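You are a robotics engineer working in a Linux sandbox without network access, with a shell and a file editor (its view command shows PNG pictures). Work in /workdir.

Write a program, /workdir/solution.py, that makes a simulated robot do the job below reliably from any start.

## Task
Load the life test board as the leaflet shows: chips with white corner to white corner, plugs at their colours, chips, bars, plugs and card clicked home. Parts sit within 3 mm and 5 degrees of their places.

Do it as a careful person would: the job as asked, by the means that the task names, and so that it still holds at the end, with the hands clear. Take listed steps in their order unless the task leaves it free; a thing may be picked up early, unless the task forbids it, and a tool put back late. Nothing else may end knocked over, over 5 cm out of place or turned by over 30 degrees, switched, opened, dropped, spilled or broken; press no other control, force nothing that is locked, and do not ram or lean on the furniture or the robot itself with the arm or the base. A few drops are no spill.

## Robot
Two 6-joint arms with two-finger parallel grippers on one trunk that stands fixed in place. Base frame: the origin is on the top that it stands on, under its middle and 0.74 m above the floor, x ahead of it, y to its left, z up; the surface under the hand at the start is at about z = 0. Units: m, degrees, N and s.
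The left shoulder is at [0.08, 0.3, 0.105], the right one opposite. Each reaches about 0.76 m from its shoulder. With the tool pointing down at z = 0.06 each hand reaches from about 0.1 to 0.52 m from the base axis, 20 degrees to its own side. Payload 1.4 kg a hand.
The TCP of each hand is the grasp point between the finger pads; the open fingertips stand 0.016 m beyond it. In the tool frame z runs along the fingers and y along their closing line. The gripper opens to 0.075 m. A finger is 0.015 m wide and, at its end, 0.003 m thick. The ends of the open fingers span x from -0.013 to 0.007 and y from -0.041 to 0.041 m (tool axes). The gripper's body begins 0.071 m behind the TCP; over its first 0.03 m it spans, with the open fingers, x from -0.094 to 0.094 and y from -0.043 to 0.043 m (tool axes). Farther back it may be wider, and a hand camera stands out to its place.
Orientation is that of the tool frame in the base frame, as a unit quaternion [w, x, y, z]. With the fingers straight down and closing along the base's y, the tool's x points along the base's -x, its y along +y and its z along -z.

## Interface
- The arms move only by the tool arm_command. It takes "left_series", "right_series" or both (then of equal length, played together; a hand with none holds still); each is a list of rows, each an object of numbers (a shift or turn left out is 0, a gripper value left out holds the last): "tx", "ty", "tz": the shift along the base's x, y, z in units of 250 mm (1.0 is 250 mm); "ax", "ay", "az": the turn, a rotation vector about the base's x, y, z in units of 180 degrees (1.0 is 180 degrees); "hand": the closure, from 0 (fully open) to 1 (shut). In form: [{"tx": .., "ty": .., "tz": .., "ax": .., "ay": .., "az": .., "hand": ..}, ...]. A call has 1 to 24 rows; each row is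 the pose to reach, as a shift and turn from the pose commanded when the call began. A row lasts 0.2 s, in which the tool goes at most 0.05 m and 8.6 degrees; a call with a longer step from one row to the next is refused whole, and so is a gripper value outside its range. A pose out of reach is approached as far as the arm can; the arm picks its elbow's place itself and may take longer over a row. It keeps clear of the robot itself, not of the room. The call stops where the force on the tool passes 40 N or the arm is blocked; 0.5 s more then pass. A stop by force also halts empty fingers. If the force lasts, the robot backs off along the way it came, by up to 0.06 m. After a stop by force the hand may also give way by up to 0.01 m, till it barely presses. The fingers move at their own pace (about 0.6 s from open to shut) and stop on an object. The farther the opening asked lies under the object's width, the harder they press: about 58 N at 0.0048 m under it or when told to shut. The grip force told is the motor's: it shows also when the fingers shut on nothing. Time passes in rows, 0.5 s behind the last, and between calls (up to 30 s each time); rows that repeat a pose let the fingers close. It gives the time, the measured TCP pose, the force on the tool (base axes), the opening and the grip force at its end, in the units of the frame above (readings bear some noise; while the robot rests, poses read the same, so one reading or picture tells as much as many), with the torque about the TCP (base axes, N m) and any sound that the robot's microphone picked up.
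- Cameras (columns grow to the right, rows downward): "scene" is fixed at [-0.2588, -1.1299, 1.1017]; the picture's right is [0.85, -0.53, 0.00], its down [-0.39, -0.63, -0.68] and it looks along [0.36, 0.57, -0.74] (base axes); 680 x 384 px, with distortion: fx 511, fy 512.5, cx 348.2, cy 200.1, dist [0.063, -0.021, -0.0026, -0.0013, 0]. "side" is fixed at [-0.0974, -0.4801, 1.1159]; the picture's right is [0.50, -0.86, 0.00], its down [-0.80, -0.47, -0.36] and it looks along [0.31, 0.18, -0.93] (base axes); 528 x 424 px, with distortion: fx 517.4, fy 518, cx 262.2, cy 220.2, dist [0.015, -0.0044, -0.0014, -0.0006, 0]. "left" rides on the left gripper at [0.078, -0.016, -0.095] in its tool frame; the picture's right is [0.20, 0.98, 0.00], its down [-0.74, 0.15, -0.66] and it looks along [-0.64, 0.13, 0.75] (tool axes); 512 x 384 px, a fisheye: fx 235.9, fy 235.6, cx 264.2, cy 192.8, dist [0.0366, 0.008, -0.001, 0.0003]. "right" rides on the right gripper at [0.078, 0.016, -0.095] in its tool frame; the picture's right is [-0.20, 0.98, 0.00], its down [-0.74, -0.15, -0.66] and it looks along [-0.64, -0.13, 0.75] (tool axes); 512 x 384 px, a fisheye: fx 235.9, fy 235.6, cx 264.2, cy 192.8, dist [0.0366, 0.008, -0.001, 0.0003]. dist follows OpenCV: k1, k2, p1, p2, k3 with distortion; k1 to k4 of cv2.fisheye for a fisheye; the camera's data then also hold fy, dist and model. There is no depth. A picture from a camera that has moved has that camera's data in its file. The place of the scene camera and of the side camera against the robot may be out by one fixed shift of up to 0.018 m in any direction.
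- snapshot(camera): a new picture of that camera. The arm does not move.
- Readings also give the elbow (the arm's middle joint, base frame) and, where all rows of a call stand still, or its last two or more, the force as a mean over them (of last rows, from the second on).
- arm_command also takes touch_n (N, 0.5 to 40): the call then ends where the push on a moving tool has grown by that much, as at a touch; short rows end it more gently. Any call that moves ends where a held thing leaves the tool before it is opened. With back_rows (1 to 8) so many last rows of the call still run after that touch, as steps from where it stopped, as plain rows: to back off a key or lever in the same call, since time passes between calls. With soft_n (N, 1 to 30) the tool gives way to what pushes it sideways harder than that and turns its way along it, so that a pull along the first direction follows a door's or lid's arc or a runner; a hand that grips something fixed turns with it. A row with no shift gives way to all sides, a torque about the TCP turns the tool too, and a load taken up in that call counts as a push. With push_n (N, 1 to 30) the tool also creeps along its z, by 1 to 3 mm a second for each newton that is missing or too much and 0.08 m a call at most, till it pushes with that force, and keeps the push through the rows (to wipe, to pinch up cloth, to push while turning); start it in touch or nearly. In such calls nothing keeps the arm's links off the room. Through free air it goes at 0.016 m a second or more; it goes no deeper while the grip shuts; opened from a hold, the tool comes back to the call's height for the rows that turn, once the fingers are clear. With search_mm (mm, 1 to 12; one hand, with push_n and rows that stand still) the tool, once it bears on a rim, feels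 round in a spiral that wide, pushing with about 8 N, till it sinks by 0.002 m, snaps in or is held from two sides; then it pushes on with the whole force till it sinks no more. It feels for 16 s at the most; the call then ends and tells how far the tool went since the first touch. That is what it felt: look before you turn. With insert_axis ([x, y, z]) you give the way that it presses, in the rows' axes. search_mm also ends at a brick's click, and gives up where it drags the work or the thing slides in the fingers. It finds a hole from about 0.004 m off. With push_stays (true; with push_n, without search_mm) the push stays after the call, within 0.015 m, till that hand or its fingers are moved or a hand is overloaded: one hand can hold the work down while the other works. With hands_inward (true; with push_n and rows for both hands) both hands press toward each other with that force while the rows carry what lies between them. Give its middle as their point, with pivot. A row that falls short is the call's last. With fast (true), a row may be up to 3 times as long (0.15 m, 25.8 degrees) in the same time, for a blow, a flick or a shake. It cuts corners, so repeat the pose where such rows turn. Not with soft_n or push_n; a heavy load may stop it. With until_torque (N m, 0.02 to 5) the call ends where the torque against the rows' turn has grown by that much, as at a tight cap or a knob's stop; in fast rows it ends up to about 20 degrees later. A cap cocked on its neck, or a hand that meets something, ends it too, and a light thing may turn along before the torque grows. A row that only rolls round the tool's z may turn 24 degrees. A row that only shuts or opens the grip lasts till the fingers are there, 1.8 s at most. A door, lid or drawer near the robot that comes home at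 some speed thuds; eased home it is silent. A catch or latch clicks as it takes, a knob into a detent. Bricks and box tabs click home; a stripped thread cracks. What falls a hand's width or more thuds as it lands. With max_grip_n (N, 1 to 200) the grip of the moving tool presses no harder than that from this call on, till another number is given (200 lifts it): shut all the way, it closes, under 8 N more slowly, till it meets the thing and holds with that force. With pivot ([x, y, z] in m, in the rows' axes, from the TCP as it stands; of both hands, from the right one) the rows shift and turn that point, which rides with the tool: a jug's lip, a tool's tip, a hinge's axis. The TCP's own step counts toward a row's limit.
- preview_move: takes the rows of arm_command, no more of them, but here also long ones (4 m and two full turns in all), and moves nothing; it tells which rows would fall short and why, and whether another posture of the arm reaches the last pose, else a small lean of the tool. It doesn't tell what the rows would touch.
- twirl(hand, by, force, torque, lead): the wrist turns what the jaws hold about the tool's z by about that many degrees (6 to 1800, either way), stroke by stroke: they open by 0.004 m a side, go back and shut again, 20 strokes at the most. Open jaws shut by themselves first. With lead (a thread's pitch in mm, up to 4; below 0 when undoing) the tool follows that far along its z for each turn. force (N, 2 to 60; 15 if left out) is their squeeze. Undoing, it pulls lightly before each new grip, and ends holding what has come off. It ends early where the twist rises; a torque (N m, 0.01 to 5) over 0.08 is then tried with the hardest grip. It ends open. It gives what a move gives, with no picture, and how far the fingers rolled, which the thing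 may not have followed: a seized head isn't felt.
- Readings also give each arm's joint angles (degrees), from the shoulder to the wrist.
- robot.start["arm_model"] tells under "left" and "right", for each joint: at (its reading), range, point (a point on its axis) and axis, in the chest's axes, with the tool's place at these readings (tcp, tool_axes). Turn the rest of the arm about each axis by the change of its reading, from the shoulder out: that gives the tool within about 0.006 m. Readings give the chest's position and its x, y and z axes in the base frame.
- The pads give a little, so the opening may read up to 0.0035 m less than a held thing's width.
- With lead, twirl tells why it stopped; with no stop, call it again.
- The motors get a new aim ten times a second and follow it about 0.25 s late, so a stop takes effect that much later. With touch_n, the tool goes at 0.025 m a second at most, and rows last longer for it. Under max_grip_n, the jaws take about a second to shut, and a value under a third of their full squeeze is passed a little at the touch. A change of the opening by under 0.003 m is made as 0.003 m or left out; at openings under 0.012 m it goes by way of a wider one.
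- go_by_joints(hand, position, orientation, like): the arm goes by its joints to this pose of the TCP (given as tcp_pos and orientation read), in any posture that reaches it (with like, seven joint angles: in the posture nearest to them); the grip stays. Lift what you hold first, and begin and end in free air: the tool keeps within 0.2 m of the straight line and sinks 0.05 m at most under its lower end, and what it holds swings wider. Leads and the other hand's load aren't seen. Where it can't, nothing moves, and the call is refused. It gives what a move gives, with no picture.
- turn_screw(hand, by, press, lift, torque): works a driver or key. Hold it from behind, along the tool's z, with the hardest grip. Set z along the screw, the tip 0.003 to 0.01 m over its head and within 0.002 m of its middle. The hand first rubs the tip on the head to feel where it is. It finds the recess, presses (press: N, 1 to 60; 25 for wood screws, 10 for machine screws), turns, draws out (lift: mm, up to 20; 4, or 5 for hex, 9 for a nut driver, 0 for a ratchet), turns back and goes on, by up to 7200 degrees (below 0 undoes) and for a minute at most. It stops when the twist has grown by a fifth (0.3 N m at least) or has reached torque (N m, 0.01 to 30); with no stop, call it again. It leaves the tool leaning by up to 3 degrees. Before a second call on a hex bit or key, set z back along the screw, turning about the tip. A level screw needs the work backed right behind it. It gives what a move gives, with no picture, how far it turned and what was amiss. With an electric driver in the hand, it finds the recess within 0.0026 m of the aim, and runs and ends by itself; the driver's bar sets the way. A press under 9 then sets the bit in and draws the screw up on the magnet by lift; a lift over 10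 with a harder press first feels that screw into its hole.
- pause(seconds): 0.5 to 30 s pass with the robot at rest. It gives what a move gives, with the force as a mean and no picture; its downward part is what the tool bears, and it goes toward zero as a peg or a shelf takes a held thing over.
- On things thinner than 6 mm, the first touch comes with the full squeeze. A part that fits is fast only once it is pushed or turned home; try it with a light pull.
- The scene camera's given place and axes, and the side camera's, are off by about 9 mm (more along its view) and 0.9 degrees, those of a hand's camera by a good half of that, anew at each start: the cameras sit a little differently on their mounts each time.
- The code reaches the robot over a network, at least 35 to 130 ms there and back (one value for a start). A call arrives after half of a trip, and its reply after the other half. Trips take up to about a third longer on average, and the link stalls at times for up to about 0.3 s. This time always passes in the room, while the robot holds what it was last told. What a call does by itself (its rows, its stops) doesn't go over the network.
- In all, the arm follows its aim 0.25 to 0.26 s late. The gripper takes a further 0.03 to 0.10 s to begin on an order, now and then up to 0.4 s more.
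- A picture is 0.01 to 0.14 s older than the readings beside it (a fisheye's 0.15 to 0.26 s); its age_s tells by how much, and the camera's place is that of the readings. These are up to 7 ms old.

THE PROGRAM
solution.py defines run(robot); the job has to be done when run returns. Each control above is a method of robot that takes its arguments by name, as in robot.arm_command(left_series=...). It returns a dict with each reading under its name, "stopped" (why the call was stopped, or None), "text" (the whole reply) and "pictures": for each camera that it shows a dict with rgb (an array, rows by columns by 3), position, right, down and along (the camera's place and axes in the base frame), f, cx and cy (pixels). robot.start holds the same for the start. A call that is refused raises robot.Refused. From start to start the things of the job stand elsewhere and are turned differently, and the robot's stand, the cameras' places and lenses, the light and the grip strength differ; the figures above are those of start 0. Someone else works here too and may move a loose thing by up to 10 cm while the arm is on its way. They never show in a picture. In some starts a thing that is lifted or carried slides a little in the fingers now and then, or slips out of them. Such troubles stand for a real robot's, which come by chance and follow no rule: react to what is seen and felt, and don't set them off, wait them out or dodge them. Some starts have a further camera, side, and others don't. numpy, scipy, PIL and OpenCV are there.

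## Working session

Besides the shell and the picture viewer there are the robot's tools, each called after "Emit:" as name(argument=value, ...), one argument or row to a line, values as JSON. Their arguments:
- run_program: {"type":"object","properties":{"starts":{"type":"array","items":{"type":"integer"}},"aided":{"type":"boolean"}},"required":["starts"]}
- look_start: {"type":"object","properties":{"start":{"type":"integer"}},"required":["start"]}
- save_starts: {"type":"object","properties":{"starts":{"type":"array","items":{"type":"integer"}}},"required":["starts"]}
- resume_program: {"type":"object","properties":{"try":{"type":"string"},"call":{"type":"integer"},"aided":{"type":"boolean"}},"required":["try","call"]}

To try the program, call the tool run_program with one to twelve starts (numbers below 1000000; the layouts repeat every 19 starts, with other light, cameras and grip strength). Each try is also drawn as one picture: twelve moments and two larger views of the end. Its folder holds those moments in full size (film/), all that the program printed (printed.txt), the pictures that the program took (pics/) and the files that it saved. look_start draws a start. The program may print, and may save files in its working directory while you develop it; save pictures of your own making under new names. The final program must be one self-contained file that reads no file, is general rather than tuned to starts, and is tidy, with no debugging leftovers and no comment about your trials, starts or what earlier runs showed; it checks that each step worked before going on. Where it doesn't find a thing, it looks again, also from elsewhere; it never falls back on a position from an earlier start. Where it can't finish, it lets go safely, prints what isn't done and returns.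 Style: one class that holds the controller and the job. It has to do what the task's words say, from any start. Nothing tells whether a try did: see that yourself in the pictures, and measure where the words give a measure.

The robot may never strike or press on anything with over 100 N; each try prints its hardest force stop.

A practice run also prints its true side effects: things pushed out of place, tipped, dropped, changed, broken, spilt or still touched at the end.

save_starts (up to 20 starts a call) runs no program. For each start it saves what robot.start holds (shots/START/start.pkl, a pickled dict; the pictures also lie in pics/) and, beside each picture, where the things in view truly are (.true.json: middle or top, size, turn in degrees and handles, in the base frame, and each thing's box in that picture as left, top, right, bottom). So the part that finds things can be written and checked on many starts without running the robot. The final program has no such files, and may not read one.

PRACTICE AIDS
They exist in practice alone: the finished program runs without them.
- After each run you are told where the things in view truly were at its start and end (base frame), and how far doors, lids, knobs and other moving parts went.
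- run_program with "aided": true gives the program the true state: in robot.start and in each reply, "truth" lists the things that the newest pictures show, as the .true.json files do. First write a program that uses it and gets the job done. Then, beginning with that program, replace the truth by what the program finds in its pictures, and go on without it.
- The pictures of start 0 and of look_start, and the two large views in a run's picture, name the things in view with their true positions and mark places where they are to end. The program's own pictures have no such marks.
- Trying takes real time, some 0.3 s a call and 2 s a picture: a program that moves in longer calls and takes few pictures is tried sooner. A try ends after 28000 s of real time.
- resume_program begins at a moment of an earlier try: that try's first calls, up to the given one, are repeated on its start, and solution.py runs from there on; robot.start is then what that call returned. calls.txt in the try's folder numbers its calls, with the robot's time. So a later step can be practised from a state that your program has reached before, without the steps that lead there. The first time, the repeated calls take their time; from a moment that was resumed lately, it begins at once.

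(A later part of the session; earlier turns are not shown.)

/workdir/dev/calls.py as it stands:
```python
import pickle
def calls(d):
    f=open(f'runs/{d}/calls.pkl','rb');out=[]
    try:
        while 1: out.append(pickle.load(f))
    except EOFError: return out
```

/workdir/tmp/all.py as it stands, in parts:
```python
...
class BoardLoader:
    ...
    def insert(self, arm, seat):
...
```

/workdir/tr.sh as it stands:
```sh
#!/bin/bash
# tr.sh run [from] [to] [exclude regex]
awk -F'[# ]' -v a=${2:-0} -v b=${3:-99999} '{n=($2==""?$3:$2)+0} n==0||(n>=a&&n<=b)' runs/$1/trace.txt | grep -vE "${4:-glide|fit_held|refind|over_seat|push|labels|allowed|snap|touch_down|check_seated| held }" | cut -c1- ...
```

```bash
cd /workdir && cp -r src bak/src_d && python sum.py 019_start38 019_start41 019_start43 019_start45 | cut -c1-420
```

```text
== 019_start38
#68 survey 
#68 chip(220,36,12,y-92) 2.0R >SR0 rim0.1 p-2.1 *snap 
#118 chip(215,-36,12,y-92) 3.0R >SR0 rim0.9 p-3. *snap 
#167 chip(212,-110,12,y-92) 3.1R >SR0 rim0.6 p-2.6 *snap 
#216 heat(439,-175,0,y173) 3.4R >SR7 p-4.4 
#250 heat(345,91,0,y-13) 5.2R >SR14 p-4.7 
#284 heat(101,71,0,y66) 3.2R >SR0 p-6.2 
#318 clamp(249,-775,0,y68) 3.8R >SR14 p-5.2 *snap 
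#356 clamp(290,-646,0,y91) 2.9R >SR1 p-5.6 *snap 
#393 clamp(278,-683,0,y90) 3.2R >SR7 p-4.2 *snap 
#430 white(82,-575,7,y51) 21.3R >TR3 
#456 white(374,-226,7,y-150) 17.2R >TR56 
#481 white(295,-35,0,y90) 2.1R >SR3 rim-4.5 p-0.8 p-0.7 p1.9 p1.4 p-0.8 p-3.3 *snap 
#566 yellow(130,-507,7,y-147) 24.7R >TR2 
#591 yellow(278,-630,7,y-90) 21.1R >TR42 
#618 yellow(365,-210,0,y30) 5.5R >SR8 rim-1.7 p0.4 p-2.1 *snap 
#672 red(160,-767,7,y131) 21.2R >TR41 
#698 red(365,-210,0,y30) 5.5R >SR8 rim-0.9 p-2.8 *snap 
#744 pattern(321,-573,4,y96) 1.7R >SR5 rim1.2 p-0.5 p-4.5 *snap 
END cpu 107 missing [0, 0, 0, 0, 0, 0, 0]
== 019_start41
#68 survey 
#68 chip(236,-87,12,y-90) 2.0R >SR1 rim0.9 p-0.3 p-2.9 *snap 
#125 chip(234,-7,12,y-89) 2.8R >SR0 rim0.2 p-0.4 p-2.3 *snap 
#182 chip(234,68,12,y-89) 3.3R >SR0 rim0.5 p-0. p-2.7 *snap 
#239 heat(330,47,0,y12) 2.0R >SR7 p-6.1 
#273 heat(335,-99,0,y70) 4.5R >SR7 p-5.1 
#307 heat(124,61,0,y101) 3.2R >SR7 p-5.4 
#341 clamp(382,-691,0,y123) 8.7R >SR6 p-5.2 *snap 
#378 clamp(243,-772,0,y104) 8.8R >SR6 p-6.3 *snap 
#417 clamp(270,-633,0,y77) 2.9R >SR0 p-5.5 *snap 
#454 white(181,-612,0,y95) 3.1R >SR1 rim-1.9 p-1.6 p1.4 p0.6 p-4. *snap 
#524 yellow(102,-487,7,y-3) 25.6R >TR3 
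#551 yellow(155,-123,7,y180) 21.1L >TL41 
#581 yellow(295,-35,0,y-60) 5.7R >SR8 rim-1.2 p-3.8 *snap 
#631 red(295,-689,7,y57) 25.5R >TR16 
#656 red(286,-156,7,y150) 20.7L >TL41 
#684 red(295,-35,0,y-30) 5.2R >SR8 rim-0.8 p-2.8 *snap 
#733 pattern(257,-569,4,y98) 1.8R [#747 the fingers didn't close on the part <pick] 
#748 pattern(259,-571,4,y96) 3.9R >SR5 rim3.2 p-0.1 p-0.1 p-15.7 *snap 
END cpu 86 missing [0, 0, 0, 0, 0, 0, 0]
== 019_start43
#62 survey 
#62 chip(185,-81,12,y33) 1.5L >SL0 rim0.5 p-0.3 p-0.5 p-0.6 p-1.9 *snap 
#136 chip(249,-42,12,y33) 1.6L >TL0 
#161 chip(330,70,0,y30) 1.5L >TL0 
#185 chip(365,70,0,y60) 1.5L >SL0 rim0.9 p-0.5 p-0.3 p-3.3 *snap 
#248 chip(312,1,12,y34) 1.8L >SL0 rim1.6 p-0.7 p-1.2 [#297 the part doesn't sit in its seat <check_seated] 
#298 chip(290,228,27,y43) 3.7L >SL1 rim1.8 p-0.9 p-1.5 [#357 the part doesn't click <make_fast] [#361 the part doesn't sit in its seat <check_seated] 
#362 chip(291,231,27,y44) 3.6L >SL3 rim0.3 p-3.3 *snap 
#411 heat(49,87,0,y29) 9.0L {#421 athe arm would meet the robot's body; short by} 
REFUSED go_by_joints it found no way there; nothing moved [#422 a pose is out of reach <send] 
#423 heat(49,85,0,y30) 8.6L {#432 athe arm would meet the robot's body; short by} [#433 a pose is out of reach <send] 
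#434 heat(49,85,0,y30) 9.3R >TR7 
#461 heat(190,35,0,y30) 2.1L >SL0 p-5.8 
#497 heat(77,-142,0,y67) 3.0L {#502 athe arm would meet the robot's body; short by} [#503 a pose is out of reach <send] 
#504 heat(76,-143,0,y67) 4.0L {#508 athe arm would meet the robot's body; short by} [#509 a pose is out of reach <send] 
#510 heat(75,-143,0,y67) 4.9L >SL0 p-4.9 
#544 heat(458,206,0,y135) 1.8L [#548 the part needs another grip <pick] 
#549 heat(452,208,0,y146) 4.1L >SL14 p-6.6 [#579 the board isn't seen <see_board] >SL14 p-5.2 
#599 clamp(548,585,0,y37) 18.8L >SL29 p-2.4 *snap 
#637 clamp(633,582,0,y56) 25.9L [#650 the fingers didn't close on the part <pick] 
#651 clamp(632,581,0,y55) 25.7L >SL42 [#677 the board isn't seen <see_board] >SL42 [#689 the board isn't seen <see_board] >TL44 
#699 clamp(190,35,0,y30) 3.8L >SL0 p-6.1 *snap 
#736 clamp(530,506,0,y32) 8.0L [#741 the part isn't where it was <refind] 
#802 survey 
#802 clamp(498,589,0,y32) 15.6L >SL7 p-5.6 *snap 
#840 white(668,346,7,y-149) 29.9L >TL42 
#866 white(470,175,0,y150) 1.6L >SL10 rim-0.6 p-0.6 p-0.7 p-2.8 *snap 
#928 yellow(569,316,7,y119) 20.7L >TL9 
#953 yellow(400,158,7,y0) 16.3R >TR41 
#980 yellow(365,70,0,y-150) 1.2L >SL5 rim-0.2 p-0. p-2.1 *snap 
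#1035 red(679,269,7,y-142) 22.4L [#1039 the part needs another grip <pick] 
#1040 red(680,268,7,y-143) 29.0L >TL41 
#1065 red(435,175,0,y150) 2.8L >SL7 rim-0.2 p-2.3 *snap 
#1111 pattern(496,445,4,y65) 1.8L [#1124 the fingers didn't close on the part <pick] 
#1125 pattern(494,444,4,y65) 3.6L >SL7 rim2.7 p-1.2 p-1.2 p-1.4 p-0.7 p-5. *snap 
END cpu 172 missing [0, 0, 0, 0, 0, 0, 0]
== 019_start45
#68 survey 
#68 chip(217,-123,12,y-99) 1.8R >SR0 rim1. p-2.9 *snap 
#117 chip(239,25,12,y-98) 3.1R >SR7 rim0.2 p-3.4 *snap 
#166 chip(226,-45,12,y-99) 3.4R >SR7 rim0. p-2.8 *snap 
#215 heat(369,-107,0,y121) 1.5R >SR0 p-5.5 
#249 heat(384,-300,0,y5) 3.0R >SR0 p-5.1 
#283 heat(204,160,0,y64) 3.2R >SR7 p-5.7 
#317 clamp(250,-585,0,y53) 1.6R >SR1 p-4.6 *snap, pop *snap 
#354 clamp(364,-666,0,y2) 3.3R >SR7 p-5.7 *snap 
#391 clamp(254,-682,0,y7) 2.8R >SR1 p-5.1 *snap, pop *snap 
#428 white(35,-599,7,y174) 18.7R >TR41 
#453 white(120,-490,0,y90) 2.4R >SR2 rim-2.2 p0.5 p0.2 p-4.4 *snap 
#515 yellow(87,-569,4,y92) 8.2R >SR21 rim-2.6 p-2.3 [#561 the part jams in its guides <insert] >TR21 
#572 yellow(85,-490,0,y150) 9.8R >TR20 
#596 yellow(155,-560,0,y180) 9.5R >SR20 rim-2.4 p-1.1 p-0.1 p-0.7 p-1.1 p-1.7 p-0.5 p-0.5 p-1.1 p-1.3 p-0.9 p-0.8 p-0.8 [#720 the part doesn't enter its seat <enter] >TR21 
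#730 yellow(190,-595,0,y-150) 12.1R >SR20 {#746 a'stopped in row 8 (right hand): the held thin} [#747 the move was stopped <send] 
#812 survey 
#812 yellow(202,-550,7,y84) 37.2R [#817 the part needs another grip <pick] 
#818 yellow(216,-545,0,y170) 13.9R >SR21 rim1.4 p-3.9 [#871 the part doesn't sit in its seat <check_seated] 
#871 yellow(184,-346,26,y-90) 21.0R [#875 the part isn't where it was <refind] 
#940 survey 
#1005 survey 
END cpu 158 missing [0, 0, 0, 0, 1, 1, 1]
```

```bash
cd /workdir && python sum.py 019_start48 019_start49 | cut -c1-330 | uniq -f1 -c | cut -c5-
```

```text
  1 == 019_start48
  1 #68 survey 
  1 #68 chip(184,180,12,y-90) 3.9L {#82 ar'stopped in row 5 (left hand): the held thing} [#83 the move was stopped <send] 
  1 #84 chip(184,103,12,y-90) 2.7R >TR0 
  1 #112 chip(85,-105,0,y-60) 2.8R {#124 a'stopped in row 5 (right hand): the held thin} [#125 the move was stopped <send] 
  1 #126 chip(183,32,12,y-90) 3.0R >SR7 rim0.9 p-3.7 *snap 
  1 #240 survey 
  1 #240 chip(86,-106,12,y-60) 2.5R >SR1 rim0.7 p-2.3 *snap 
  1 #289 chip(185,179,12,y-89) 8.1R >SR28 rim0.4 p-2.6 *snap 
  1 #339 heat(389,-127,0,y114) 2.2R >SR14 p-5.6 
  1 #373 heat(101,28,0,y-7) 2.7R >SR7 p-4.1 
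  1 #407 heat(295,95,0,y103) 3.5R >SR7 p-4.7 
  1 #441 clamp(271,-471,0,y95) 1.7R >SR7 p-4.5 *snap 
  1 #478 clamp(240,-651,0,y12) 2.0R >SR7 p-4.3 *snap 
  1 #515 clamp(330,-551,0,y63) 2.6R >SR0 p-4.7 *snap 
  1 #552 white(94,-553,7,y111) 22.1R >TR57 
  1 #578 white(225,-595,0,y60) 6.3R >TR14 
  1 #604 white(260,-525,0,y180) 6.3R >SR14 rim-1.9 p-2.5 *snap 
  1 #689 yellow(148,-346,7,y-36) infL 
  1 #754 survey 
  1 #794 yellow(148,-347,7,y-36) infL 
  1 #859 survey 
  1 #899 yellow(148,-345,7,y-37) infL 
  1 #964 survey 
  1 #1004 yellow(148,-346,7,y-36) infL 
  1 #1069 survey 
  1 #1109 yellow(148,-345,7,y-36) infL 
  1 #1174 survey 
  1 #1214 yellow(149,-346,7,y-36) infL 
  1 #1279 survey 
  1 #1319 yellow(147,-345,7,y-36) infL 
  1 #1384 survey 
  1 #1424 yellow(148,-347,7,y-36) infL 
  1 #1489 survey 
  1 #1529 yellow(147,-345,7,y-36) infL 
  1 #1594 survey 
  1 END cpu 197 missing [0, 0, 0, 0, 1, 1, 1]
  1 == 019_start49
  1 #68 survey 
  1 #68 chip(131,444,12,y-80) 2.3L >SL1 rim0.2 p-1.1 p-3.3 *snap 
  1 #126 chip(119,520,12,y-80) 2.9L >SL0 rim0.1 p-1.1 [#177 the part doesn't click <make_fast] [#181 the part doesn't sit in its seat <check_seated] 
  1 #182 chip(206,198,27,y-89) 5.4L >SL0 rim0.1 p-0.9 p-3.2 *snap 
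  1 #239 chip(106,598,12,y-81) 14.6L >TL1 
  1 #264 chip(260,595,0,y-30) 9.2L >TL34 
  1 #287 chip(260,595,0,y-30) 9.2L >SL34 rim0.2 p-2.9 *snap 
  1 #335 heat(264,474,0,y85) 1.8L >SL0 p-5.4 
  1 #369 heat(349,356,0,y4) infL 
  1 #369 heat(321,672,0,y61) 3.2L [#374 the part isn't where it was <refind] 
  1 #375 heat(349,356,0,y4) infL 
  1 #375 heat(402,728,0,y62) 17.2L >TL28 
  1 #399 heat(349,356,0,y4) infL 
  1 #399 heat(225,560,0,y-120) 4.0L >SL7 p-4.3 
  1 #432 heat(349,356,0,y4) infL 
  1 #497 survey 
  1 #497 heat(349,357,0,y4) 12.3L >SL20 {#518 ajoint 4 at its end (1 is at the shoulder); sh} [#519 a pose is out of reach <send] >SL21 {#523 ajoint 4 at its end (1 is at the shoulder); sh} [#524 a pose is out of reach <send] >inf 
  1 #533 heat(350,359,0,y4) 18.5L >SL20 {#549 ajoint 4 at its end (1 is at the shoulder); sh} [#550 a pose is out of reach <send] >SL20 {#551 ajoint 4 at its end (1 is at the shoulder); sh} [#552 a pose is out of reach <send] >inf 
  1 #561 heat(350,359,0,y3) 24.6L >SL21 {#577 ajoint 4 at its end (1 is at the shoulder); sh} [#578 a pose is out of reach <send] >SL21 {#579 ajoint 4 at its end (1 is at the shoulder); sh} [#580 a pose is out of reach <send] >inf 
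  1 #589 heat(350,358,0,y3) 20.8L >SL20 {#605 ajoint 4 at its end (1 is at the shoulder); sh} [#606 a pose is out of reach <send] >SL20 {#607 ajoint 4 at its end (1 is at the shoulder); sh} [#608 a pose is out of reach <send] 
  1 END cpu 63 missing [0, 1, 3, 1, 1, 1, 1]
```

```bash
cd /workdir && ./tr.sh 019_start45 342 354 "labels|fit_held" | grep '^ *#' | cut -c1-110; echo; ./tr.sh 019_start45 540 561 "labels|glide free" | grep '^ *#' | cut -c1-110;  echo; ./tr.sh 019_start45 615 720 "labels|glide|over_seat" | grep '^ *#' | cut -c1-110 | awk 'NR%3==0' | head -20;  ./tr.sh 019_start41 733 748 "labels" | grep '^ *#' | cut -c1-110; python - <<'E'
import sys;sys.path.insert(0,'dev')
from calls import calls
for r,ns in (('019_start41',(745,)),('019_start43',(648,1122))):
    C=calls(r)
    for n in ns: print(r,[(C[k][2].get('right_width'),C[k][2].get('left_width')) for k in range(n-1,n+2)])
E
```

```text
#342 t404 glide touch off [-0. 0. 0.1] rot [-0. 0.1 -0.1] F [0.5, -0.2, 0.8]
#344 t405 over_seat [0.4 0.2 10.4 0.3 0.3 0.3] m0.90
#344 t405 touch_down clamp ba [0. 0.] [0.4 0.2 -4.6 0.3 0.3 0.3]
#345 t407 glide touch off [0.3 -0.6 2.8] rot [-0. 0.3 -0.2] F [0.9, 1.2, 5.1]
#347 t408 over_seat [-0.4 -0.5 0.6 0.3 -0.1 0.2] m0.86
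#348 t410 push 10N off [-0.3 0.8 -0.7] F [-1.3, 0.6, 8.0]
 #349 arm_command {'heard': 'snap, pop'}
#349 t411 push 18N off [-0.3 0.9 -2.5] F [-1.2, 1.5, 13.0]
 #350 arm_command {'heard': 'snap'}
#350 t413 push 0N off [-0. 1.2 -0.4] F [-1.8, 1.3, 0.3]
#352 t414 over_seat [-0.1 -0.7 -0.5 0.1 -0.4 0.1] m0.89
#354 t417 glide touch off [0.9 0.5 -0.4] rot [0. -0.1 -0.1] F [0.9, 0.6, -1.4]
#354 t417 plan clamp bar (364,-666,0,y2) price 3.3 right skew0 open34 w16 tilt 7>7 to (255,-268,58,y90) seat

#541 t640 fit_held [-0.5 0.2 0.5 -0.1 0.3 -0.2] w13.0 m0.97
#541 t640 over_seat [3.8 2.2 5.4 -0.4 -0.2 0.1] m0.97
#541 t640 touch_down yellow p RIM [3.9 2.1 -2.6 -0.4 -0.2 0.1]
#542 t642 glide touch off [-0.6 0.6 -1.2] rot [-0.1 0. 0.1] F [-0.3, -0.3, -0.5]
#544 t643 fit_held [-0.5 0.3 0.4 -0.1 0.3 -0.2] w13.0 m0.97
#544 t643 over_seat [5.1 2.5 15.2 -0.3 -0.2 0.2] m0.97
#547 t647 glide touch off [-0.3 -0.6 4.8] rot [0.1 0. -0.] F [-0.6, -2.1, 4.6]
#549 t648 fit_held [-0.6 0.3 0.3 0.1 0.4 -0.1] w13.0 m0.85
#549 t648 over_seat [0.1 0.1 5.7 0.3 0. 0.2] m0.85
#549 t648 touch_down yellow p [0. 0.] [0.1 0.1 -2.3 0.3 0. 0.2]
#550 t650 glide touch off [0.3 -0.3 7.2] rot [-0. 0.1 -0.1] F [-1.9, -1.3, 7.4]
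#552 t651 fit_held [-0.6 0.2 0.4 0.2 0.4 -0.1] w13.0 m0.85
#552 t651 over_seat [0.1 -0.1 5.3 0.1 0. 0.2] m0.85
#553 t653 push 10N off [0.7 -1.5 -1.2] F [1.1, 1.3, 7.8]
#554 t654 push 18N off [1.2 -2. -1.9] F [0.1, 1.8, 13.5]
#555 t656 push 25N off [1.8 -2.1 -2.6] F [-0.6, 5.6, 17.8]
#556 t657 push 31N off [2.1 -2.8 -3.4] F [-0.8, 4.8, 24.2]
#557 t658 push 36N off [2.6 -2.4 -4.] F [-1.2, 4.7, 29.7]
#558 t663 push 0N off [0. 0.4 -0.2] F [-1.6, 0.8, -1.4]
#560 t664 fit_held [-0.6 0.3 0.4 0.1 0.4 0.1] w13.0 m0.82
#560 t664 over_seat [0. 0. 4.5 -0.3 0.1 0.4] m0.82
#561 t666 glide touch off [0.7 -0.5 0.6] rot [-0.2 -0.5 -0.2] F [-0.7, -0.5, -0.3]
#561 TROUBLE Trouble('the part jams in its guides') < load step insert

#623 t756 touch_down yellow p RIM [3.2 3.8 -2.4 0.1 -0.2 0.3]
#631 t763 touch_down yellow p [0. 0.] [0.1 -0.2 -1.1 -0.7 -0.2 0.1]
#639 t771 touch_down yellow p [-0.1 0.1] [-0.4 -0.1 -0.1 -0.5 0.6 0.7]
#647 t779 touch_down yellow p [0.1 0.1] [-1.1 1.1 -0.7 0. -0.2 0.4]
#655 t786 touch_down yellow p [0.6 -0.5] [0. 0.1 -1.1 0.3 0.3 0.5]
#663 t794 touch_down yellow p [0.6 -0.5] [0.1 -0. -1.7 0.2 -0.2 0.7]
#671 t802 touch_down yellow p [0.5 -0.4] [0.8 0.8 -0.5 -0. 0. 0.3]
#679 t809 touch_down yellow p [0.2 -0.9] [-0.2 -1.6 -0.5 0.2 0.5 0.3]
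#687 t817 touch_down yellow p [0.2 -0.1] [0.1 -0. -1.1 -0.1 -0.1 -0.1]
#695 t824 touch_down yellow p [0.2 -0.1] [0.1 -0.1 -1.3 -0.2 -0.3 0.2]
#703 t832 touch_down yellow p [0.1 -0.] [-0.2 -0.1 -0.9 0.1 0.1 1.]
#711 t839 touch_down yellow p [0.3 0.] [0.1 -0. -0.8 -0. 0. -0.]
#719 t847 touch_down yellow p [0.2 0.] [-0.3 -0. -0.8 -0.1 0.4 0.4]
#733 t868 glide touch off [0.7 -0.5 0.9] rot [-0. -0.1 0.1] F [-0.5, 0.3, -0.5]
#733 t868 plan pattern card (257,-569,4,y98) price 1.8 right skew0 open62 w44 tilt 0>0 to (256,-484,18,y90) se
#738 t876 refind moved 3.4 (257,-570,4,y96) dz-0.4 0.71
#739 t878 glide free off [-1.8 -1.7 2.2] rot [-0.1 -0.6 -0.1] F [-0.8, -0.1, 0.2]
#740 t879 glide free off [-0.5 0.6 1.6] rot [-0.3 0.2 -0.1] F [-0.3, -1.1, 1.6]
#742 t880 refind moved 2.6 (258,-571,2,y96) dz-2.2 0.70
#743 t881 glide free off [-0.8 -0.4 -1.3] rot [0.1 0.3 -0.] F [0.5, -0.8, 0.9]
#744 t882 glide free off [-0.8 1. -0.9] rot [0.2 0.4 -0.1] F [-1.1, 0.6, 0.5]
#745 t883 glide touch off [0.5 -1.1 -0.6] rot [-0.2 -0.2 0.2] F [-0.1, 0.3, -0.3]
#747 TROUBLE Trouble("the fingers didn't close on the part") < load step pick
#748 t887 glide touch off [0.5 -0.5 -3.3] rot [0.1 0.1 0.] F [-0.7, 0.7, -1.8]
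#748 t887 plan pattern card (259,-571,4,y96) price 3.9 right skew0 open62 w44 tilt 7>7 to (256,-484,18,y90) se
019_start41 [(0.0621, 0.0442), (0.0621, 0.0442), (0.0587, 0.0442)]
019_start43 [(0.0625, 0.048), (0.0625, 0.048), (0.0625, 0.0)]
019_start43 [(0.044, 0.062), (0.044, 0.062), (0.044, 0.0517)]
```

```bash
cd /workdir; ls src; wc -l src/*; cat src/a_geom.py src/b_solid.py src/c_models.py
```

```text
a_geom.py
b_solid.py
c_models.py
d_vision.py
e_search.py
f_arm.py
g_map.py
m_control.py
n_see.py
o_plan.py
p_job.py
z_run.py
   89 src/a_geom.py
   96 src/b_solid.py
  134 src/c_models.py
  211 src/d_vision.py
  135 src/e_search.py
   92 src/f_arm.py
  172 src/g_map.py
  163 src/m_control.py
  188 src/n_see.py
   78 src/o_plan.py
  284 src/p_job.py
    2 src/z_run.py
 1644 total
"""Loads the life test board: chips, heat sinks, clamp bars, load plugs and the pattern card.

Every part and the board have a shape model whose edges are fitted to the hand cameras' pictures. A part is
picked, regripped on the table if need be, lined up with its seat in the picture, felt in and pressed home.
Poses are 4 x 4 matrices in metres, angles are degrees, and shapes are given in millimetres.
"""
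import re
from contextlib import suppress
from functools import lru_cache
from types import SimpleNamespace as Record

import cv2
import numpy as np
from scipy.optimize import least_squares, linear_sum_assignment
from scipy.sparse.csgraph import dijkstra
from scipy.spatial import ConvexHull
from scipy.spatial.transform import Rotation

MM = 0.001
DEG = np.pi / 180


# ---------------------------------------------------------------- poses, singly or in stacks

def pose(rotation=np.eye(3), position=(0, 0, 0)):
    m = np.zeros(np.broadcast_shapes(np.shape(rotation)[:-2], np.shape(position)[:-1]) + (4, 4))
    m[..., :3, :3], m[..., :3, 3], m[..., 3, 3] = rotation, position, 1
    return m


def shift(x=0.0, y=0.0, z=0.0):
    return pose(position=np.stack(np.broadcast_arrays(x, y, z), -1))


def turn(axis, degrees):
    i, j = {"x": (1, 2), "y": (2, 0), "z": (0, 1)}[axis]
    angle = np.asarray(degrees) * DEG
    m = np.tile(np.eye(4), angle.shape + (1, 1))
    m[..., i, i] = m[..., j, j] = np.cos(angle)
    m[..., j, i], m[..., i, j] = np.sin(angle), -np.sin(angle)
    return m


def inverse(m):
    back = np.swapaxes(m[..., :3, :3], -1, -2)
    return pose(back, -(back @ m[..., :3, 3:])[..., 0])


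def apply(m, points):
    """Points moved by a pose, or by each pose of a stack."""
    moved = np.asarray(points) @ np.swapaxes(m[..., :3, :3], -1, -2)
    return moved + (m[..., None, :3, 3] if np.ndim(points) > 1 else m[..., :3, 3])


def unit(v):
    return v / (np.linalg.norm(v, axis=-1, keepdims=True) + 1e-12)


def from_twist(twist):
    """A pose from a shift and a rotation vector."""
    twist = np.array(twist, float)
    return pose(Rotation.from_rotvec(twist[..., 3:]).as_matrix(), twist[..., :3])


def to_twist(m):
    return np.concatenate([m[..., :3, 3], Rotation.from_matrix(m[..., :3, :3]).as_rotvec()], -1)


def between(first, second, shares):
    """Poses on the straight way from the first to the second."""
    return first @ from_twist(np.multiply.outer(shares, to_twist(inverse(first) @ second)))


def apart(first, second):
    """The distance and the angle between two poses."""
    twist = to_twist(inverse(first) @ second)
    return np.linalg.norm(twist[..., :3], axis=-1), np.linalg.norm(twist[..., 3:], axis=-1) / DEG


def spread(millimetres, degrees):
    """Standard deviations of a twist."""
    return np.r_[np.broadcast_to(millimetres, 3) * MM, np.broadcast_to(degrees, 3) * DEG]


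def combinations(*ranges):
    """One array for each range, which together run through all their combinations."""
    return [values.ravel() for values in np.meshgrid(*ranges, indexing="ij")]


# ---------------------------------------------------------------- shapes made of convex solids

def loft(first, second, paint):
    """The solid between two outlines with as many corners each."""
    first, second = np.array(first) * MM, np.array(second) * MM
    corners = np.r_[first, second]
    edges = list(zip(second, np.roll(second, -1, 0)))
    if np.abs(second - first).max() > 0.2 * MM:
        edges += list(zip(first, np.roll(first, -1, 0))) + list(zip(first, second))
    rim = np.vstack([np.linspace(a, b, 5) for a, b in edges])
    return Record(planes=np.unique(ConvexHull(corners).equations.round(8), axis=0), paint=paint, corners=corners,
                  edges=edges, rim=rim)


def prism(outline, bottom, top, paint):
    return loft(*([(x, y, z) for x, y in outline] for z in (bottom, top)), paint)


def box(x, y, width, depth, bottom, top, paint):
    outline = np.array([[-1, -1], [1, -1], [1, 1], [-1, 1]]) * (width / 2, depth / 2) + (x, y)
    return prism(outline, bottom, top, paint)


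def disc(x, y, diameter, bottom, top, paint, sides=8):
    angles = (np.arange(sides) + 0.5) * 2 * np.pi / sides
    radius = diameter / (1 + np.cos(np.pi / sides))
    return prism(np.c_[x + radius * np.cos(angles), y + radius * np.sin(angles)], bottom, top, paint)


def corner_mark(x, y, size, height):
    return prism([[x, y], [x + size, y], [x, y + size]], height, height + 0.05, "white")


def walls(x, y, outer, inner, bottom, top, paint):
    """Four walls round a pocket."""
    thick = (np.array(outer) - inner) / 2
    away = (np.array(outer) + inner) / 4
    return [solid for s in (-1, 1) for solid in (
        box(x + s * away[0], y, thick[0], inner[1], bottom, top, paint),
        box(x, y + s * away[1], outer[0], thick[1], bottom, top, paint))]


def shape(solids, spacing):
    """Solids joined for ray casting, with points every `spacing` millimetres along their edges."""
    points, tangents, owners = [np.zeros((0, 3))], [np.zeros((0, 3))], []
    for index, solid in enumerate(solids):
        for a, b in solid.edges if solid.paint != "hidden" else ():
            count = max(1, int(np.linalg.norm(b - a) / MM / spacing + 0.37))
            points.append(a + np.outer((np.arange(count) + 0.5) / count, b - a))
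            tangents.append(np.tile(unit(b - a), (count, 1)))
            owners += [index] * count
    centres = np.array([(s.corners.min(0) + s.corners.max(0)) / 2 for s in solids])
    corners = np.vstack([s.corners for s in solids])
    return Record(solids=solids, points=np.vstack(points), tangents=np.vstack(tangents), owners=np.array(owners),
                  centres=centres, corners=corners, middle=(corners.min(0) + corners.max(0)) / 2,
                  radii=np.array([np.linalg.norm(s.corners - c, axis=1).max() for s, c in zip(solids, centres)]))


def skin(solids, spacing):
    """Points about `spacing` millimetres apart over the faces of solids."""
    points = []
    for solid in solids:
        for a, b, c in solid.corners[ConvexHull(solid.corners).simplices]:
            count = int(max(np.linalg.norm(e) for e in (a - b, b - c, c - a)) / MM / spacing * 2) + 1
            u, v = (k / count for k in combinations(range(count + 1), range(count + 1)))
            points.append((a + np.outer(u, b - a) + np.outer(v, c - a))[u + v < 1.001])
    corners = np.vstack([solid.corners for solid in solids])
    points = np.vstack(points)
    first = np.unique(np.round(points / MM / spacing), axis=0, return_index=True)[1]
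    return np.r_[np.unique(corners, axis=0), points[first]]


def cast(scene, rays):
    """What rays from the camera meet first. `scene` lists (shape, pose in the camera's frame)."""
    count = len(rays)
    hit = Record(depth=np.full(count, np.inf), item=np.full(count, -1), solid=np.full(count, -1),
                 paint=np.full(count, -1), normal=np.zeros((count, 3)))
    for item, (body, place) in enumerate(scene):
        origin, local = -place[:3, 3] @ place[:3, :3], rays @ place[:3, :3]
        towards = body.centres - origin
        near = (towards ** 2).sum(1) - np.maximum(local @ towards.T, 0) ** 2 < body.radii ** 2
        for index in np.flatnonzero(near.any(0)):
            solid, chosen = body.solids[index], np.flatnonzero(near[:, index])
            slope = local[chosen] @ solid.planes[:, :3].T
            slope[np.abs(slope) < 1e-12] = 1e-12
            reach = -(solid.planes[:, :3] @ origin + solid.planes[:, 3]) / slope
            entering = np.where(slope < 0, reach, -np.inf)
            depth = entering.max(1)
            met = (depth > 0) & (depth < np.where(slope > 0, reach, np.inf).min(1)) & (depth < hit.depth[chosen])
            chosen = chosen[met]
            hit.depth[chosen], hit.item[chosen], hit.solid[chosen] = depth[met], item, index
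            hit.paint[chosen] = PAINT_CODES[solid.paint]
            hit.normal[chosen] = solid.planes[entering[met].argmax(1), :3] @ place[:3, :3].T
    return hit


# ---------------------------------------------------------------- what the things look like

GAMMA = 2.0
# Each paint's tones (see `tone`) lie near a line from its lit to its shaded look. The last triple is the line's width.
PAINTS = {
    "table": [(0.05, 0, 0), (-0.5, 0, 0.02), (0.1, 0.022, 0.04)],
    "green": [(-0.25, -0.28, -0.15), (-0.85, -0.6, 0.15), (-1.7, -0.5, 0.3), (0.15, 0.09, 0.08)],
    "metal": [(0.06, -0.12, -0.28), (-0.8, -0.03, -0.04), (0.1, 0.022, 0.035)],
    "brown": [(-0.5, 0.2, 0.09), (-1.55, 0.15, 0.4), (0.1, 0.055, 0.07)],
    "blue": [(-0.38, -0.58, -0.82), (-1.3, -0.6, -0.62), (0.15, 0.13, 0.11)],
    "dark": [(-0.92, -0.08, -0.18), (-1.9, -0.1, 0.13), (0.12, 0.05, 0.07)],
    "white": [(0.42, -0.085, -0.21), (-0.5, -0.033, -0.1), (0.09, 0.018, 0.035)],
    "red": [(-0.47, 0.9, -0.11), (-1.35, 0.8, 0.22), (0.12, 0.1, 0.07)],
    "yellow": [(-0.08, 0.1, 0.85), (-0.95, 0.17, 1.2), (0.12, 0.035, 0.18)],
    "orange": [(-0.22, 0.51, 0.5), (-1.15, 0.58, 0.9), (0.1, 0.055, 0.13)],
    "purple": [(-0.33, 0.07, -0.31), (-1.2, 0.05, -0.15), (0.1, 0.035, 0.06)],
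    "paper": [(0.1, -0.07, -0.17), (-0.3, -0.05, -0.12), (0.1, 0.022, 0.04)],
}
PAINT_CODES = {name: code for code, name in enumerate(["hidden", "any", *PAINTS], -2)}

PCB = 17.6                      # the circuit board's face over the table
STATIONS = (-80, 0, 80)         # along the board
SOCKET_Y, PLUG_Y, LABEL_Y, SLOT_X, POST_Y, POST_TOP = 16, -51, -66, 134, 35, PCB + 55


def board_shape():
    solids = [box(0, 0, 318, 158, 0, PCB - 1.8, "metal"), box(0, 0, 308, 148, PCB - 1.8, PCB, "green")]
    for x in STATIONS:
        solids += walls(x, SOCKET_Y, (51.6, 51.6), (35.2, 35.2), PCB, PCB + 9, "brown")
        solids += walls(x, PLUG_Y, (27.6, 15.8), (21.2, 9.2), PCB, PCB + 8, "dark")
        solids += [box(x, SOCKET_Y, 35.2, 35.2, PCB, PCB + 4.5, "brown"),
                   corner_mark(x - 25.8, SOCKET_Y - 25.8, 9.7, PCB + 9), corner_mark(x - 34, SOCKET_Y - 34, 15, PCB),
                   box(x, LABEL_Y, 30, 8, PCB, PCB + 0.05, "any")]
        solids += [disc(x, SOCKET_Y + y, 5.5, PCB, POST_TOP, "hidden") for y in (-POST_Y, POST_Y)]
    return shape(solids + walls(SLOT_X, SOCKET_Y, (13.6, 79.6), (3.2, 61.2), PCB, PCB + 10, "blue"), 3)


def finger_solids(sign, opening):
    """One finger in the tool's frame. Each section: z, back edge, gap, thickness at the front and at the back."""
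    sections = [(16, -5.2, 0, 3, 3), (-11.2, -28.5, 0.6, 7.6, 4), (-49.3, -63, 3.4, 23.4, 8), (-60, -90, 3.4, 23.4, 8)]
    rings = [[(x, sign * (opening / 2 + y), z) for x, y in ((7.1, gap), (7.1, front), (edge, back), (edge, gap))]
             for z, edge, gap, front, back in sections]
    return [loft(upper, lower, paint) for lower, upper, paint in zip(rings, rings[1:], ("dark", "dark", "hidden"))]


@lru_cache(maxsize=None)
def hand_shape(opening):
    """The gripper as its own camera sees it, at an opening in millimetres."""
    return shape(finger_solids(1, opening) + finger_solids(-1, opening) + [box(-42, 0, 100, 130, -130, -60, "hidden")], 2)


def grips(frame, width, depths, slides=(0,), tilt=56, flush=False):
    """Poses of the tool that close along a frame's y, with the fingertips one of `depths` beyond its origin.

    If `flush`, the lower corner of leaning fingertips goes no deeper than that.
    """
    back, pitch, depth, slide = combinations((0, 180), [p for p in np.arange(-16, 17) * 6.9 if abs(p) < tilt], depths, slides)
    lift = flush * 5.5 * np.abs(np.sin(pitch * DEG))
    tools = frame @ shift(slide * MM, 0, lift * MM) @ turn("z", back) @ turn("y", 180 - pitch) @ shift(-MM, 0, (depth - 16) * MM)
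    return tools, np.full(len(tools), width), 0.15 * (max(depths) - depth) + np.abs(slide) / 30 + lift / 2


def across(height):
    return shift(z=height * MM) @ turn("z", 90)


def part_kind(name, paint, solids, rests, seats, ways_to_grip, mouth, dip=5, entry=0, clicks=True, posts=False):
    """A kind of part: the paint it is known by, the ways it rests, its seats on the board and the ways to grip it.

    Its guides, a pocket or `posts`, take it `mouth` over its seat. It is tried there by aiming `dip` lower, and the
    fingers let it go down but for `entry`. The small parts have rounded edges, and so look a little smaller.
    """
    tools, widths, prices = (np.concatenate(values) for values in zip(*ways_to_grip))
    looks = [loft(*np.split(solid.corners / MM * (1 if posts else 0.988), 2), solid.paint) for solid in solids]
    return Record(name=name, paint=paint, shape=shape(looks, 1.5), skin=np.float32(skin(solids, 8)), rests=rests,
                  seats=[shift(x * MM, y * MM, (PCB + z) * MM) for x, y, z in seats], clicks=clicks, posts=posts,
                  mouth=mouth * MM, dip=dip * MM, entry=entry * MM, twins=turn("z", [0] if name == "chip" else [0, 180]),
                  grips=tools, widths=widths, prices=prices)


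def resting(lift, axis="x", degrees=0, middle=0):
    """A part's pose on a flat top: turned about a point `middle` over its foot, which comes to lie at `lift`."""
    return shift(z=lift * MM) @ turn(axis, degrees) @ shift(z=-middle * MM)


def post_holes(diameter, height):
    return [disc(0, y, diameter, height, height + 0.05, "any", 12) for y in (-POST_Y, POST_Y)]


def plug_kind(colour):
    return part_kind(colour + " plug", colour, [box(0, 0, 20, 8, 0, 8, "dark"), box(0, 0, 26, 14, 8, 28, colour)],
                     [resting(7, "x", 90, 18), resting(0), resting(4)], [(x, PLUG_Y, 0) for x in STATIONS],
                     [grips(across(21), 26, (0.5, 4, 8), tilt=112), grips(shift(z=21 * MM), 14, (0.5, 4, 8)),
                      *(grips(shift(z=14 * MM) @ turn("x", side), 28, (4,)) for side in (-90, 90))], mouth=8, dip=8)


BOARD = board_shape()
LEAFLET = shape([loft(*([(x, y + dy, z) for x, dy in ((-210, 0), (210, 0), (210, 3), (-210, 3))]
                        for y, z in ((-96, 0), (93, 265))), "paper")], 6)
CHIP = part_kind("chip", "yellow", [box(0, 0, 34, 34, 0, 4.5, "hidden"), box(0, 0, 40, 40, 4.5, 8, "purple"),
                                    box(0, 0, 24, 24, 8, 9, "yellow"), corner_mark(-20, -20, 10.3, 8)],
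                 [resting(12), resting(0)], [(x, SOCKET_Y, 5.5) for x in STATIONS],
                 [grips(frame, 40, (2,), tilt=36, flush=True) for frame in (across(6), shift(z=6 * MM))], mouth=3.5, entry=2)
SINK = part_kind("heat sink", "blue", [box(0, 0, 44, 86, 0, 5, "blue"), *post_holes(6.8, 5),
                                       *(box(x, 0, 2, 52, 5, 26, "blue") for x in range(-21, 22, 6))],
                 [resting(0)], [(x, SOCKET_Y, 14.5) for x in STATIONS],
                 [grips(across(16), 44, (8, -3), (0, -14, 14))], mouth=40.5, clicks=False, posts=True)
BAR = part_kind("clamp bar", "orange", [box(0, 0, 16, 86, 0, 11, "orange"), *post_holes(6.6, 11)],
                [resting(0)], [(x, SOCKET_Y, 40) for x in STATIONS],
                [grips(across(7), 16, (4, 1.5), (0, -14, 14, -26, 26))], mouth=15, posts=True)
PLUGS = [plug_kind(colour) for colour in ("white", "yellow", "red")]
CARD = part_kind("pattern card", "white", [box(0, 0, 2, 60, 0, 42, "green"), box(0, 0, 12, 44, 42, 56, "white"),
                                           box(0, 0, 8, 38, 19, 35, "dark")],
                 [resting(4)], [(SLOT_X, SOCKET_Y, 0)], [grips(shift(z=50 * MM), 44, (6,), tilt=36)], mouth=10, dip=8)
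KINDS = [CHIP, SINK, BAR, *PLUGS, CARD]


def middle_of(part):
    return apply(part.place, part.kind.shape.middle)


def foot_height(kind, offset):
    """How high a part's foot stands over its seat: its middle, or its highest corner if it leans."""
    corners = kind.shape.corners
    return max(offset[2, 3], apply(offset, corners[corners[:, 2] == 0])[:, 2].max() - 0.7 * MM)


def levelled(kind, resting_place, seen):
    """A resting pose, slid and turned on its level to where a part is seen."""
    change = seen @ inverse(resting_place)
    middle, goal = apply(resting_place, kind.shape.middle), apply(seen, kind.shape.middle)
    return shift(*goal[:2]) @ turn("z", np.arctan2(change[1, 0], change[0, 0]) / DEG) @ shift(*-middle[:2]) @ resting_place
```

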